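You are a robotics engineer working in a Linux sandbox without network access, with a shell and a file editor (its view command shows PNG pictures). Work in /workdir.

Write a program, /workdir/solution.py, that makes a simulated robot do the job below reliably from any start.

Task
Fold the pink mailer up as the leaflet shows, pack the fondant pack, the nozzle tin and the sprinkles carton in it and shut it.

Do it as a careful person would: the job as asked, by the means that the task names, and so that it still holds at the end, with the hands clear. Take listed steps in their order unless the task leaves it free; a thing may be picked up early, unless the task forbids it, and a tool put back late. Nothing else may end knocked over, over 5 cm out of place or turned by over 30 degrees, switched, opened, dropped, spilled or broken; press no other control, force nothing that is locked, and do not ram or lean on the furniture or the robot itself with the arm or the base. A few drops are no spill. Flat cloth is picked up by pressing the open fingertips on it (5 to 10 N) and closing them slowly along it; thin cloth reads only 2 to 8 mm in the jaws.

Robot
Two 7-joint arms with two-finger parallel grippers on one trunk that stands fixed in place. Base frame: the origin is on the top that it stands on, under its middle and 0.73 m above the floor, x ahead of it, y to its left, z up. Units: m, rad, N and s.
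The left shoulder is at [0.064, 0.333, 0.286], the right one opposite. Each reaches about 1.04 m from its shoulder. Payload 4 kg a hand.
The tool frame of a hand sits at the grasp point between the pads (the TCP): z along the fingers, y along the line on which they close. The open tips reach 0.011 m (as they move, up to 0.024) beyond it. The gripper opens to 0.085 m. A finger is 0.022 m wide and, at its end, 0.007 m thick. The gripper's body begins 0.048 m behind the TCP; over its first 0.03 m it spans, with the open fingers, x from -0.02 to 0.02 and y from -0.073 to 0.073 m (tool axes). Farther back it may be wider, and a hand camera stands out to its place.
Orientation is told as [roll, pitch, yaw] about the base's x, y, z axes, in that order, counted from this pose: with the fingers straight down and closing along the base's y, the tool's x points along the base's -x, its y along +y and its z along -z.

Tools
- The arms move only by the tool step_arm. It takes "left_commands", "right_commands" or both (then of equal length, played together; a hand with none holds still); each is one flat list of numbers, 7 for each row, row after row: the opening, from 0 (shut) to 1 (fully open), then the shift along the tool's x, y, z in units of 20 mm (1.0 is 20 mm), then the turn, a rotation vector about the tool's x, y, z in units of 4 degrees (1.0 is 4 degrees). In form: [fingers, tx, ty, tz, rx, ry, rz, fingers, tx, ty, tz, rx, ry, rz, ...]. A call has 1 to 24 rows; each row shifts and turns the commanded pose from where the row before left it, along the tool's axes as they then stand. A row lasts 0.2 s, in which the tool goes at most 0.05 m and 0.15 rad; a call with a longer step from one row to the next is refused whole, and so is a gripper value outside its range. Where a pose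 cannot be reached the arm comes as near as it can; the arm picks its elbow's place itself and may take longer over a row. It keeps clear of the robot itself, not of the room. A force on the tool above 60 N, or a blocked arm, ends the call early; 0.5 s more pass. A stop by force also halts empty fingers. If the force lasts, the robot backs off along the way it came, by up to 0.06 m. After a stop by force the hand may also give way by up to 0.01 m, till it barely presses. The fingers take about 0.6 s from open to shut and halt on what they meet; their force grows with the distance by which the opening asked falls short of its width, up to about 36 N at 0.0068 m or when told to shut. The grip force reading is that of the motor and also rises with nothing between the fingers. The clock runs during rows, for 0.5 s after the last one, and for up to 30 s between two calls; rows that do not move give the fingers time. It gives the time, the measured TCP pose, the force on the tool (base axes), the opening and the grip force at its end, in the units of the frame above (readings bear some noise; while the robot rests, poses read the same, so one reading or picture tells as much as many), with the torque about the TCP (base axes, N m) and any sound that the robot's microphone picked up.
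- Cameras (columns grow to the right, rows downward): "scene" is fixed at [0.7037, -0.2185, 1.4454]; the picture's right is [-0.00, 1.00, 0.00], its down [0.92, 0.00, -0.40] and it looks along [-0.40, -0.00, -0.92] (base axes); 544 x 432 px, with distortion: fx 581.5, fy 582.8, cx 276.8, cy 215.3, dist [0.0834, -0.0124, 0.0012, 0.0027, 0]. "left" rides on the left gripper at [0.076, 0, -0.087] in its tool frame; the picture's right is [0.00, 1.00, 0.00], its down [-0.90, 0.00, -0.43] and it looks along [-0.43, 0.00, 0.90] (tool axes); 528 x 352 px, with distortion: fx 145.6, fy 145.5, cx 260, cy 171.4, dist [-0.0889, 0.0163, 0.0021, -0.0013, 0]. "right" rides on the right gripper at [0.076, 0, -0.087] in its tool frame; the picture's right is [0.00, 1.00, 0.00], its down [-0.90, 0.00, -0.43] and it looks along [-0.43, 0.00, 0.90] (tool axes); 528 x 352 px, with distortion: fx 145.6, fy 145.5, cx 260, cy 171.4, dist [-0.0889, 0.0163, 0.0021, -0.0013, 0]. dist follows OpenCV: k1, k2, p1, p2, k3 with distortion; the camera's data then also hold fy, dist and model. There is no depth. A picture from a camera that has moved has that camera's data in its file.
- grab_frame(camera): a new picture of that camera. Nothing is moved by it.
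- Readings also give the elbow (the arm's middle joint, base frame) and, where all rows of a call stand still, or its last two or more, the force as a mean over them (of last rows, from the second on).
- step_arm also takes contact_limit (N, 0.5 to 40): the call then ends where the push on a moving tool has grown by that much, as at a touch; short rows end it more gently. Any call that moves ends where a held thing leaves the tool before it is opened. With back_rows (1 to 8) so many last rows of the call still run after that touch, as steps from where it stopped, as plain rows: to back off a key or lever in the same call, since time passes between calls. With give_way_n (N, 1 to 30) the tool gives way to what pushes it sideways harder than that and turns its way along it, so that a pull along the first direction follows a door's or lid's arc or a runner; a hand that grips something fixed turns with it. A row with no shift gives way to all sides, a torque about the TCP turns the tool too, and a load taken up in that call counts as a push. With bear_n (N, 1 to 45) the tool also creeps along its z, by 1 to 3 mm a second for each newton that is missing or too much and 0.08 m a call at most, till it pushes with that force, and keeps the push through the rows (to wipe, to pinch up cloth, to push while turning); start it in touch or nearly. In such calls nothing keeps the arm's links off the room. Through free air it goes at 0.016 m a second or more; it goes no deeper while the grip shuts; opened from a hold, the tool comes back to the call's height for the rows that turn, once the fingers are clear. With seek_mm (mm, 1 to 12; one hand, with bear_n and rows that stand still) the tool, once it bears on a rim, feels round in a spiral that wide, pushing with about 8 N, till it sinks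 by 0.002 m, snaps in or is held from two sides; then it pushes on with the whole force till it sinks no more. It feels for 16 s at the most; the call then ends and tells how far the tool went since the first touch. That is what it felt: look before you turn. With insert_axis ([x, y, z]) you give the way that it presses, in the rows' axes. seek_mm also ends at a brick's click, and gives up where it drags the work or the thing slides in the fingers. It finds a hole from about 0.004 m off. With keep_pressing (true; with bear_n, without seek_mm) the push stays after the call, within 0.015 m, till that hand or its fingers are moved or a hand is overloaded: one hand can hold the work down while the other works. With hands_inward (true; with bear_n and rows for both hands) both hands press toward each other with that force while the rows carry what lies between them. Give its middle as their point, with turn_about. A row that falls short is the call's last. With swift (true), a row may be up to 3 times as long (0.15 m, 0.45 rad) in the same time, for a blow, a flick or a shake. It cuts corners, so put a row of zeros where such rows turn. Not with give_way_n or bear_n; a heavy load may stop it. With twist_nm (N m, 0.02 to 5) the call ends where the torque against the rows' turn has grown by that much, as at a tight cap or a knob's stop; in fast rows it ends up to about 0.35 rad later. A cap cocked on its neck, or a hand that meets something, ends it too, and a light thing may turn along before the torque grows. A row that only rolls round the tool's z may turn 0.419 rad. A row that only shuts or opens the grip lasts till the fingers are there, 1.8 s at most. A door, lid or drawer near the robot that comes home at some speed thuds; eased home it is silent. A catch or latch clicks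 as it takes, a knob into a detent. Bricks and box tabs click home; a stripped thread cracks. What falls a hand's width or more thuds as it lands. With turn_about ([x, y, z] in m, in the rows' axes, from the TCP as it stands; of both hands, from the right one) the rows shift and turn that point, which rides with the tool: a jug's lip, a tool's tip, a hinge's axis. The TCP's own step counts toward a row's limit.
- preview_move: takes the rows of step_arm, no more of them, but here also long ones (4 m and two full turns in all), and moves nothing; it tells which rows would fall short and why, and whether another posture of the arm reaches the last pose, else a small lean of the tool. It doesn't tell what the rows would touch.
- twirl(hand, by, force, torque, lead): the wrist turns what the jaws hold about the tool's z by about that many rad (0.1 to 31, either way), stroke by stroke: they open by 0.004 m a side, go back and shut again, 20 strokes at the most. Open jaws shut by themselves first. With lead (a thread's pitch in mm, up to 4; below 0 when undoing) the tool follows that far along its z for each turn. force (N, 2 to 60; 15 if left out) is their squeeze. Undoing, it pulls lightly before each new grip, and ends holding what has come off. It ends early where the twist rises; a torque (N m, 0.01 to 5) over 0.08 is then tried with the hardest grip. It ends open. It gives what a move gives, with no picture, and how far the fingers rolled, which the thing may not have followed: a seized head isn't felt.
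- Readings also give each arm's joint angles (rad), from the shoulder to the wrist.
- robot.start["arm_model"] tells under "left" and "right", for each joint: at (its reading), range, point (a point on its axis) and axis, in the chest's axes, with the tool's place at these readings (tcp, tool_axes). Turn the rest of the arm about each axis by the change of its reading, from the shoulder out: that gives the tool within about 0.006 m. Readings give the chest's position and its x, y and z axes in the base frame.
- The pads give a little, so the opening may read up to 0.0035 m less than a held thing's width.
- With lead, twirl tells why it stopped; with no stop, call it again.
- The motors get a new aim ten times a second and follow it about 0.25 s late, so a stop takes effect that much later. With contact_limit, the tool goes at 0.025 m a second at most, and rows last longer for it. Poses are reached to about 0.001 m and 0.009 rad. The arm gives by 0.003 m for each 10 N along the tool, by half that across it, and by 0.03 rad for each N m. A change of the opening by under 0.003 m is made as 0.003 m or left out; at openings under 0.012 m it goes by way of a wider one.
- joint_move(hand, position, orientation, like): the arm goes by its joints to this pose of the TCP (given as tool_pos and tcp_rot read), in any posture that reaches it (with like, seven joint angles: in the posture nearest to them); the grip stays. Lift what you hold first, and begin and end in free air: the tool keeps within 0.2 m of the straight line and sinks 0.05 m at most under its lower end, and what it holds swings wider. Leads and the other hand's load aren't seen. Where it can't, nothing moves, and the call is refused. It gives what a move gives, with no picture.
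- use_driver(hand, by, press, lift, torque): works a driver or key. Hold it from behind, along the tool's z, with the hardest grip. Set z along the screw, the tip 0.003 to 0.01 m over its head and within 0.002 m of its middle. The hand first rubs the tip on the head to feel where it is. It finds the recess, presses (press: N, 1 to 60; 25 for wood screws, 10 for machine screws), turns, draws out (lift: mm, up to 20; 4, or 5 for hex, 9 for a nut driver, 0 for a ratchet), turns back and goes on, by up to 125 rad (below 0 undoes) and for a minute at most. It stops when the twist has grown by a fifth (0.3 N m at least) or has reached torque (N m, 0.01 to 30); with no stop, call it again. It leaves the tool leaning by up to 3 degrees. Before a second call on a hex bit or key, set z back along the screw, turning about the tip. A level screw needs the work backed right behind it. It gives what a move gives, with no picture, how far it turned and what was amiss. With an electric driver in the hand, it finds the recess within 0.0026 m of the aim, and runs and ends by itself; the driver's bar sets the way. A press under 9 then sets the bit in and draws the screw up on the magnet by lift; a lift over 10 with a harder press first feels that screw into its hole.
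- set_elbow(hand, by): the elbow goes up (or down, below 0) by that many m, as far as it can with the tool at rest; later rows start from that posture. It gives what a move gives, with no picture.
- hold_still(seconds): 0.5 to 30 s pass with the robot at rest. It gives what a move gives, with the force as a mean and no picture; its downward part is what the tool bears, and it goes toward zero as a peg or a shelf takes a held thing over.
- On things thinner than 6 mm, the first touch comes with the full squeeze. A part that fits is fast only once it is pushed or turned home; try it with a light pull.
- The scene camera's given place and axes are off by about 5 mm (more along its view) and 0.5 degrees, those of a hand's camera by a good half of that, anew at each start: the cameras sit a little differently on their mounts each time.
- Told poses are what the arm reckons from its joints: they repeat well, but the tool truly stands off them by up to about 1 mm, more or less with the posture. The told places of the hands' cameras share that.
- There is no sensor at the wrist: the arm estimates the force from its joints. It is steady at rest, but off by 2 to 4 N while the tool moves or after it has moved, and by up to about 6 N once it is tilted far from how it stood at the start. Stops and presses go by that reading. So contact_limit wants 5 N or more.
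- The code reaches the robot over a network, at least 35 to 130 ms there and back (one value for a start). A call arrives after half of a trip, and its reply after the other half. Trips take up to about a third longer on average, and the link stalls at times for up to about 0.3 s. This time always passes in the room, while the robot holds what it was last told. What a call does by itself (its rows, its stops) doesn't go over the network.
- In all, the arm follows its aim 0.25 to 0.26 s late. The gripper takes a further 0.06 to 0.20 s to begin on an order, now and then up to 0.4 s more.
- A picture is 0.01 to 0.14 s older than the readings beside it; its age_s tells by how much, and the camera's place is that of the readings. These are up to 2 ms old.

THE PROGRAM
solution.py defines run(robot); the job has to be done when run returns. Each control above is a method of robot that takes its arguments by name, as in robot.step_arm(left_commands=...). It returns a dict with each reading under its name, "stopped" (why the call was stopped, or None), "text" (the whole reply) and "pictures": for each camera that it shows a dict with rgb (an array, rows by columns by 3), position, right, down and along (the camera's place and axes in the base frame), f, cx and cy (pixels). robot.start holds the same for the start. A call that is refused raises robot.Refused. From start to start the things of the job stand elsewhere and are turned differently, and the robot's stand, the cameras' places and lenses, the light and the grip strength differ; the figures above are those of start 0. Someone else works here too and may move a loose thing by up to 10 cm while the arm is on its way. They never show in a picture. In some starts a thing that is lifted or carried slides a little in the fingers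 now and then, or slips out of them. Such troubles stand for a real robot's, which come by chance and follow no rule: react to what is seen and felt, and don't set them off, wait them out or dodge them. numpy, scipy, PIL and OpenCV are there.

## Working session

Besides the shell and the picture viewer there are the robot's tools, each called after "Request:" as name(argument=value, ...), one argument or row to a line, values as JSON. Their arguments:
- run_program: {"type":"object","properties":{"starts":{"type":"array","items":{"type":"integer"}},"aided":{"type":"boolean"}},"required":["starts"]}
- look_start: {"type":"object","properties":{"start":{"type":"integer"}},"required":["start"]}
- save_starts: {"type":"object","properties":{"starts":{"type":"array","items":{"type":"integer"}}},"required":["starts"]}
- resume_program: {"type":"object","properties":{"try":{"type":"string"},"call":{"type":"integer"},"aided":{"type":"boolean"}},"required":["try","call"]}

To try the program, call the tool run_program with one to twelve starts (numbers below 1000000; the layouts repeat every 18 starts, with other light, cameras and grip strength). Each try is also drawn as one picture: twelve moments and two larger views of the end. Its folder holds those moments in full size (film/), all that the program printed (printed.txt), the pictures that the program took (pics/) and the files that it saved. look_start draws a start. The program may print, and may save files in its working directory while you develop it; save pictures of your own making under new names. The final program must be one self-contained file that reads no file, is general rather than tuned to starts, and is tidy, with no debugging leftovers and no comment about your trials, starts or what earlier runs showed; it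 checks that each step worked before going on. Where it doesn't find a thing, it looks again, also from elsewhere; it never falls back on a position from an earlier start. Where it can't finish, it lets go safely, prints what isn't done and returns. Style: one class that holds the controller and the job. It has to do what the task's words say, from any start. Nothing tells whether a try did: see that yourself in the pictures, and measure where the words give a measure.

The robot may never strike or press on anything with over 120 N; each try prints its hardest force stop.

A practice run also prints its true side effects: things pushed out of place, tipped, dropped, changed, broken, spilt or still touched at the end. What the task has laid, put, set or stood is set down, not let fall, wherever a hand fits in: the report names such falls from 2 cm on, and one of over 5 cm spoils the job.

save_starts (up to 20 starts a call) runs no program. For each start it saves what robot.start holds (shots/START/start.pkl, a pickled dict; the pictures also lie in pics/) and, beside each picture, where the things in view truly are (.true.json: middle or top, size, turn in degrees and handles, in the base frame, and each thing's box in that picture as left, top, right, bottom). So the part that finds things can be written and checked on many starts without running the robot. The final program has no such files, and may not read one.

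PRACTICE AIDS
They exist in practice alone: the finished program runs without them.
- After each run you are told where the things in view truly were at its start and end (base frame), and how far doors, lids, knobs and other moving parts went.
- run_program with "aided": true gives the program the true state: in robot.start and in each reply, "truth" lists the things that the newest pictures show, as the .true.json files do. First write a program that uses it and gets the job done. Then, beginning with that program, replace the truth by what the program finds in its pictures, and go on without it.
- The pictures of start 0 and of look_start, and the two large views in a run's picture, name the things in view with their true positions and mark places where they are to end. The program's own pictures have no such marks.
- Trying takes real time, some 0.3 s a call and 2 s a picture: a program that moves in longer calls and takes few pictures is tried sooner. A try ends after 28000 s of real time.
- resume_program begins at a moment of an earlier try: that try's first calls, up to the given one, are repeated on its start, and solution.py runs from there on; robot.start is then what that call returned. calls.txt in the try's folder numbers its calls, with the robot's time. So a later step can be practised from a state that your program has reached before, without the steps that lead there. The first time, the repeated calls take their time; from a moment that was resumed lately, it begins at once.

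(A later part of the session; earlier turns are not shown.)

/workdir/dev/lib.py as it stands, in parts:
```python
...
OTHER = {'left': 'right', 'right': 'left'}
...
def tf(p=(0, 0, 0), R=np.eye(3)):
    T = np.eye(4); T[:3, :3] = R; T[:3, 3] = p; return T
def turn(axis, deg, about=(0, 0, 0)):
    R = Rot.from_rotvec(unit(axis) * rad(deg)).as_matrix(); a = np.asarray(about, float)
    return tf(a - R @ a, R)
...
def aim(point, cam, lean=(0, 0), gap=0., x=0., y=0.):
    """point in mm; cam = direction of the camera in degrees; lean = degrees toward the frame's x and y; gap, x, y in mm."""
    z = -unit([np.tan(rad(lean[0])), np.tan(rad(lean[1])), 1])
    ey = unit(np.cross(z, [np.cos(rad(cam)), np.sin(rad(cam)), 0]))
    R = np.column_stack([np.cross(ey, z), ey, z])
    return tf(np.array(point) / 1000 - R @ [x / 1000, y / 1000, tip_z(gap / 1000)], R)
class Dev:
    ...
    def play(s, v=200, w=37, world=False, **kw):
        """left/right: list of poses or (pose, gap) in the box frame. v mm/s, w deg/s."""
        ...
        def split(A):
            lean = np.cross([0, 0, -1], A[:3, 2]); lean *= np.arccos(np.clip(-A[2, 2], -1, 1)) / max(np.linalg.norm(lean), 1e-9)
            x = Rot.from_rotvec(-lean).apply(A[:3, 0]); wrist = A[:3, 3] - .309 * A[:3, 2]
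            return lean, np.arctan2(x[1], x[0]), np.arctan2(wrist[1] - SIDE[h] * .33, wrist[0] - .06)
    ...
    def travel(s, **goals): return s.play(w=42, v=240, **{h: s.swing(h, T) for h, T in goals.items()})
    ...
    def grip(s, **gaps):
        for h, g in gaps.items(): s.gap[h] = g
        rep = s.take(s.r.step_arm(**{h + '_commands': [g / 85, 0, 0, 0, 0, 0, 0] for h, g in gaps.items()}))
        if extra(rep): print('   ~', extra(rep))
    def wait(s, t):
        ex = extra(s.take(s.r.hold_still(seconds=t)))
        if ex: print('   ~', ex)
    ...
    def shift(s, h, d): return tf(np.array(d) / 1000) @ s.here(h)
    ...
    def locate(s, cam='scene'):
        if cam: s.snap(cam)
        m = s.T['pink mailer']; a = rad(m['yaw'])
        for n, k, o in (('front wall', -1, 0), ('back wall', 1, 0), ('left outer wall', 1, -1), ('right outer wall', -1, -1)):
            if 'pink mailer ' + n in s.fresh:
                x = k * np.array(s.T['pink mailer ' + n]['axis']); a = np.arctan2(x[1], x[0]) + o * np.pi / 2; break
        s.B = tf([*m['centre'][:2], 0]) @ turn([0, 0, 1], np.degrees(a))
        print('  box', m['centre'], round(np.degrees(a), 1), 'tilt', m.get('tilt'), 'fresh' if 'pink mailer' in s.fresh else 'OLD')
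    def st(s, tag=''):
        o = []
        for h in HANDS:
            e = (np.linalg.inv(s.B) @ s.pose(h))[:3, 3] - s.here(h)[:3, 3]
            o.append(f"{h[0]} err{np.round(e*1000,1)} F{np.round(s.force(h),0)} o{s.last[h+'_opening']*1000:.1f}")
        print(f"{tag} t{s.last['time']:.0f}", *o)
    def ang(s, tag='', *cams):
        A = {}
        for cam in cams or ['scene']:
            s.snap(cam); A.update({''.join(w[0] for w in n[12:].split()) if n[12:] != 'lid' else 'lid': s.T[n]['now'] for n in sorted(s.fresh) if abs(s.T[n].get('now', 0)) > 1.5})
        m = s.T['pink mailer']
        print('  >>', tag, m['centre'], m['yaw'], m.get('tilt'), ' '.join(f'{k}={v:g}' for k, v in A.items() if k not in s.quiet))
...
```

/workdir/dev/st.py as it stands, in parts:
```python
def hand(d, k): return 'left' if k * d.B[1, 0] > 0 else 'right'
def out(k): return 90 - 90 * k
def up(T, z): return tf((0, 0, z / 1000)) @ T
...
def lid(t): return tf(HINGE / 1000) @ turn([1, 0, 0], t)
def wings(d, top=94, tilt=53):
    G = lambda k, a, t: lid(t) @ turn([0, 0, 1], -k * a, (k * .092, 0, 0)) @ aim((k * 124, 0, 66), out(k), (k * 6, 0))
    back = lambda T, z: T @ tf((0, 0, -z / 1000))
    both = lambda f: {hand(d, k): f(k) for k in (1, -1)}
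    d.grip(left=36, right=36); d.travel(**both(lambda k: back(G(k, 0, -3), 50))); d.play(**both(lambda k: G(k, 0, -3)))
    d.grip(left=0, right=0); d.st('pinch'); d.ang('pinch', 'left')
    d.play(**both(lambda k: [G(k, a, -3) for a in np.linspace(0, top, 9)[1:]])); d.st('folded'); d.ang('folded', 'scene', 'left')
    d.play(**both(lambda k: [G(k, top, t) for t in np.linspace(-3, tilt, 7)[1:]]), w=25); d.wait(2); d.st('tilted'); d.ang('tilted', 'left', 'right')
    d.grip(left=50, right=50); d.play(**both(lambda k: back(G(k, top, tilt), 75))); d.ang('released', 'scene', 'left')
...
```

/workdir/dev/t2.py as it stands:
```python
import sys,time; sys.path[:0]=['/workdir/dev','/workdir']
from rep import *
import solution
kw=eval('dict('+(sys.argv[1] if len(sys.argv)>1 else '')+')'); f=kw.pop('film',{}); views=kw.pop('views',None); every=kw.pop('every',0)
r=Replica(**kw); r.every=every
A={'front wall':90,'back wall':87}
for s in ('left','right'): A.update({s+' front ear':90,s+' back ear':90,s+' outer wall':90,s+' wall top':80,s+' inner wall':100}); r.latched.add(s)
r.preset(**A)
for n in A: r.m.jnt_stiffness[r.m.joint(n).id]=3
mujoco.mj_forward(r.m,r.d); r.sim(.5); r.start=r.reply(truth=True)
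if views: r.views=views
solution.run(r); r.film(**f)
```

```bash
cd /workdir
python3 - <<'E'
s=open('dev/st.py').read()
s=s[:s.index('def wings(')]+'''WG = lambda k, a, t: lid(t) @ turn([0, 0, 1], -k * a, (k * .092, 0, 0)) @ aim((k * 124, 0, 66), out(k), (k * 6, 0))
back = lambda T, z: T @ tf((0, 0, -z / 1000))
def wings(d, top=94, tilt=50):
    both = lambda f: {hand(d, k): f(k) for k in (1, -1)}
    d.grip(left=36, right=36); d.travel(**both(lambda k: back(WG(k, 0, -3), 50))); d.play(**both(lambda k: WG(k, 0, -3)))
    d.grip(left=0, right=0); d.st('pinch'); d.ang('pinch', 'left')
    d.play(**both(lambda k: [WG(k, a, -3) for a in np.linspace(0, top, 9)[1:]])); d.st('folded'); d.ang('folded', 'scene', 'left')
    d.play(**both(lambda k: [WG(k, top, t) for t in np.linspace(-3, tilt, 7)[1:]]), w=25); d.st('tilted'); d.ang('tilted', 'left', 'right')
def lower(d, P='left', top=94, tilt=50):
    H = OTHER[P]; k = 1 if hand(d, 1) == P else -1
    on = lambda t, off=0: aim((lid(t) @ [-k * .025, (1.5 + off) / 1000, .075, 1])[:3] * 1000, -90, (-k * 12, 0), x=11)
    d.grip(**{H: 40}); d.play(**{H: back(WG(-k, top, tilt), 70)}); d.ang('one off', H, P)
    d.play(**{H: [(aim((-k * 190, -30, 190), -90, (-k * 12, -15)), 0), up(on(tilt), 70), on(tilt, 10)]}); d.play(**{H: on(tilt)}, v=50); d.ang('on lid', H, P)
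    d.grip(**{P: 40}); d.play(**{P: back(WG(k, top, tilt), 70)}); d.ang('both off', H, P)
    for t in (62, 72, 83):
        d.play(**{H: on(t)}, v=60); d.st('lower'); d.ang('lower', H, P)
    d.wait(4)
    d.play(**{H: [on(t) for t in (72, 62, 52, 42)]}, v=40); d.play(**{H: on(42, 30)}); d.ang('risen', H, P)
def tuck(d, P='left'):
    H = OTHER[P]; k = 1 if hand(d, 1) == P else -1
    def tip(t, b, lean, r=51, x=0, off=0):
        e = (lid(t) @ turn([1, 0, 0], b, (0, 0, .1097)) @ [0, (1.5 + off) / 1000, (109.7 + r) / 1000, 1])[:3] * 1000
        return aim(e + (k * 22, 0, 0), -90, (0, -lean), x=x)
    stop = lambda v, z: aim((k * 15, v, z), 90, (-k * 20, 8), x=-11, gap=70)
    d.grip(**{P: 0, H: 70})
    d.play(**{P: aim((k * 120, -110, 220), -90, (0, -25)), H: d.shift(H, (-k * 60, 40, 40))})
    d.travel(**{H: aim((-k * 120, 90, 170), 90, (-k * 20, 8))})
    d.play(**{H: [stop(90, 120), stop(72, 42), stop(60, 40)], P: [None, up(tip(32, 0, 12), 20), tip(34, 0, 14)]}); d.st('stop'); d.ang('stop', P)
    d.play(**{P: [tip(t, 0, t - 20) for t in (42, 50, 57)]}, v=100); d.ang('ramp', P)
    d.play(**{P: [tip(54 - b / 20, b, 35 + b / 8) for b in (15, 30, 45, 60, 75, 90, 100, 112)]}, v=60); d.wait(3); d.st('edge'); d.ang('edge', P)
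    face = lambda t, b, lean, off=0: tip(t, b, lean, 27, -11, off)
    d.play(**{P: [tip(48, 85, 35), tip(46, 50, 20), tip(42, 45, 10), face(44, 62, 0, 14)]}, v=100); d.ang('creased', P)
    d.play(**{P: [face(48, 64, 0), face(48, 80, 0), face(49, 100, 8), face(50, 120, 10)]}, v=60); d.st('face'); d.ang('face', P)
    d.play(**{P: [face(56, 120, 10), face(63, 118, 10)]}, v=60); d.st('near'); d.ang('near', P)
    d.play(**{P: [face(69, 112, 10), face(75, 102, 10)]}, v=60); d.wait(1); d.st('in'); d.ang('in', P)
    top = lambda t, off=0: aim((lid(t) @ [k * .022, (1.5 + off) / 1000, .085, 1])[:3] * 1000, -90, x=11)
    d.play(**{P: [d.shift(P, (0, -20, 5)), d.shift(P, (0, -30, 70))]}); d.play(**{H: [stop(90, 60), stop(90, 120), aim((-k * 230, 70, 150), 90, (0, 8))]}); d.play(**{P: top(45, 10)}); d.ang('let go', P, H)
    d.play(**{P: [top(60), top(70), top(80), top(91)]}, v=80); d.wait(4); d.st('shut'); d.ang('shut', P)
    d.play(**{P: top(84)}, v=15); d.play(**{P: d.shift(P, (0, 0, 100))}); d.wait(3); d.ang('end', P, H); d.wait(10); d.ang('later', P, H, 'scene')
'''
open('dev/st.py','w').write(s)
E
cat > dev/e32.py <<'E'
def run(robot):
    d = Dev(robot); d.B = tf((.284, .017, 0)) @ turn([0, 0, 1], 90); d.quiet = 'lbe lfe liw low rbe rfe riw row lwt rwt'.split()
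    d.gap = dict(left=0, right=0)
    if type(robot).__name__ == 'Replica': wings(d)
    d.play(left=WG(1, 94, 50), right=WG(-1, 94, 50), w=25)
    d.locate('left'); lower(d); d.locate('right'); tuck(d)
E
cat dev/lib.py dev/st.py dev/e32.py > solution.py
python3 dev/t2.py "pose=(.284,0.017,90),muf=1.,views=[(-30,20,.4)],film=dict(cols=8,most=32,W=230,H=200,at=(0,0,.11))" | sed -E 's/ (lbe|lfe|liw|low|lwt|rbe|rfe|riw|row|rwt)=[0-9.]+//g' | cut -c1-160 | grep -v "contacts:  $" | tail -44
```

```text
  >> one off [0.2812, 0.0156, 0.0026] 89.2 0.6 bw=89 fw=90.1 llw=87.5 lid=51.3 rlw=92.7
      contacts: L pad1/R lid wing 18, L pad-1/R lid wing 16, lid/R pad-1 3 
  >> on lid [0.2818, 0.0159, 0.002] 89.6 0.3 bw=88.9 fw=90.1 llw=87.5 lid=51.5 rlw=93.1
      contacts: lid/R pad-1 1, L pad1/R lid wing 6, L pad-1/R lid wing 9 
  >> both off [0.2816, 0.0127, 0.0015] 89.3 0.0 bw=88.9 fw=90.1 llw=87.6 lid=51.4 rlw=87.6
lower t24 l err[ 0.  -0.2 -0.2] F[ 0. -0. -1.] o40.0 r err[-0.2  0.3  1.6] F[-0.  1.  5.] o0.0
      contacts: lid/R pad-1 5, L pad1/tuck flap 1 
  >> lower [0.2816, 0.0127, 0.0015] 89.3 0.0 bw=89.6 fw=90.1 llw=87.6 lid=61.4 rlw=87.6 tf=-5.1
lower t24 l err[ 0.4 -2.9 -4.2] F[  1.  -6. -14.] o39.6 r err[ 0.   3.7 10.8] F[ 0.  7. 36.] o0.0
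      contacts: lid/R pad-1 36, L pad1/tuck flap 15 
  >> lower [0.2813, 0.0129, 0.0015] 89.5 0.0 bw=90.5 fw=90.1 llw=87.5 lid=62.7 rlw=87.5 tf=-6.1
lower t25 l err[ 1.1 -5.  -8.9] F[  2. -10. -30.] o39.1 r err[ 0.3  5.9 21.7] F[ 1. 12. 72.] o0.0
      contacts: lid/R pad-1 70, L pad1/tuck flap 30 ['right over 60 N']
  >> lower [0.2806, 0.0133, 0.0015] 89.8 0.1 bw=91 fw=90 llw=87.6 lid=64.8 rlw=87.5 tf=-7.1
      contacts: lid/R pad-1 70, L pad1/tuck flap 30 
  >> risen [0.2814, 0.0133, 0.0015] 89.2 0.0 bw=88.7 fw=90 llw=87.6 lid=57.2 rlw=87.6
  box [0.2814, 0.0133, 0.0015] 89.2 tilt 0.0 fresh
stop t43 l err[0. 0. 0.] F[0. 0. 0.] o0.0 r err[0. 0. 0.] F[0. 0. 0.] o70.0
      contacts:  ['right wrist near shoulder 0.24', 'right wrist near shoulder 0.25']
  >> stop [0.2814, 0.0133, 0.0015] 89.2 0.0 bw=88.7 fw=90 llw=87.5 lid=56.6 rlw=87.5
      contacts: L pad1/tuck flap 0, L pad-1/tuck flap 0 
  >> ramp [0.2814, 0.0133, 0.0015] 89.2 0.0 bw=88.7 fw=90 llw=87.5 lid=56.6 rlw=87.5 tf=6.9
edge t50 l err[-0.6 -2.6  0.5] F[-1. -5.  2.] o0.0 r err[ 0.7  2.8 -0.2] F[ 1.  6. -1.] o70.1
      contacts: L pad1/tuck flap 7, L pad-1/tuck flap 2, back wall/R pad1 8, back wall/R follower-1 1 
  >> edge [0.2786, 0.0133, 0.003] 88.5 1.5 bw=88.2 fw=89.9 llw=87.5 lid=54.2 rlw=87.5 tf=109.6
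      contacts: back wall/R pad1 4, L pad1/tuck flap 5 
  >> creased [0.2807, 0.0128, 0.0015] 88.8 0.0 bw=88.1 fw=89.9 llw=87.5 lid=50 rlw=87.5 tf=62.3
face t54 l err[-0.3 -3.2  1.4] F[-1. -6.  5.] o0.0 r err[ 0.3  2.4 -0.1] F[ 1.  5. -0.] o70.1
      contacts: back wall/R pad1 3, L pad1/tuck flap 7, L pad-1/tuck flap 1, back wall/R pad-1 1 
  >> face [0.2788, 0.0127, 0.0015] 88.4 0.0 bw=86.9 fw=90 llw=87.5 lid=54.1 rlw=87.5 tf=107.8
near t55 l err[-0.4 -3.1  1.1] F[-1. -6.  4.] o0.0 r err[ 0.4  2.5 -0.2] F[ 1.  5. -1.] o70.1
      contacts: back wall/R pad1 2, back wall/R pad-1 1, L pad1/tuck flap 7, L pad-1/tuck flap 0 
  >> near [0.2786, 0.0128, 0.0015] 88.4 0.0 bw=87.1 fw=90 llw=87.6 lid=66.4 rlw=87.6 tf=106
in t57 l err[-0.1 -1.   0.6] F[-0. -2.  2.] o0.0 r err[ 0.1  1.4 -0.1] F[ 0.  3. -0.] o70.1
      contacts: back wall/R pad1 2, back wall/R pad-1 1, L pad1/tuck flap 7 
  >> in [0.2789, 0.0127, 0.0015] 88.7 0.0 bw=88.4 fw=88.8 llw=87.6 lid=76 rlw=87.6 tf=98
      contacts: back wall/R pad-1 0, back wall/R pad1 0 ['right wrist near shoulder 0.25']
  >> let go [0.2805, 0.0124, 0.0015] 88.7 0.0 bw=86.4 fw=87.7 llw=87.6 lid=76 rlw=87.5 tf=95.4
shut t68 l err[-0.  -0.1  0.9] F[-0. -0.  3.] o0.0 r err[ 0. -0. -0.] F[ 0.  0. -0.] o70.0
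      contacts: L pad1/lid 2, L pad-1/lid 3 
  >> shut [0.2792, 0.0125, 0.0015] 88.7 0.0 bw=88.1 fw=89.5 llw=87.6 lid=92.1 rlw=87.6 tf=87.1
      contacts: L pad1/lid 0, L pad-1/lid 0 
  >> end [0.28, 0.0125, 0.0015] 88.7 0.0 bw=86.8 fw=89.5 llw=87.6 lid=90.2 rlw=87.6 tf=88.7
  >> later [0.2802, 0.0124, 0.0015] 88.7 0.0 bw=86.7 fw=89.5 llw=87.6 lid=89.4 rlw=87.6 tf=89.4
```

```bash
cd /workdir; wc -l dev/*.py
```

```text
   21 dev/cam.py
   19 dev/e1.py
   25 dev/e10.py
   18 dev/e11.py
   21 dev/e12.py
   11 dev/e13.py
   10 dev/e14.py
    6 dev/e15.py
    4 dev/e16.py
   10 dev/e17.py
    4 dev/e18.py
   11 dev/e19.py
   38 dev/e2.py
   12 dev/e20.py
   10 dev/e21.py
    5 dev/e22.py
    6 dev/e23.py
   24 dev/e24.py
    8 dev/e25.py
   20 dev/e26.py
   13 dev/e27.py
   10 dev/e28.py
    3 dev/e29.py
   25 dev/e3.py
    9 dev/e30.py
    3 dev/e31.py
    6 dev/e32.py
   18 dev/e4.py
   22 dev/e5.py
   25 dev/e6.py
   24 dev/e7.py
   25 dev/e8.py
   37 dev/e9.py
  138 dev/lib.py
   78 dev/lib0.py
   11 dev/mont.py
  174 dev/rep.py
  155 dev/st.py
    7 dev/t.py
   12 dev/t2.py
   27 dev/x1.py
 1105 total
```

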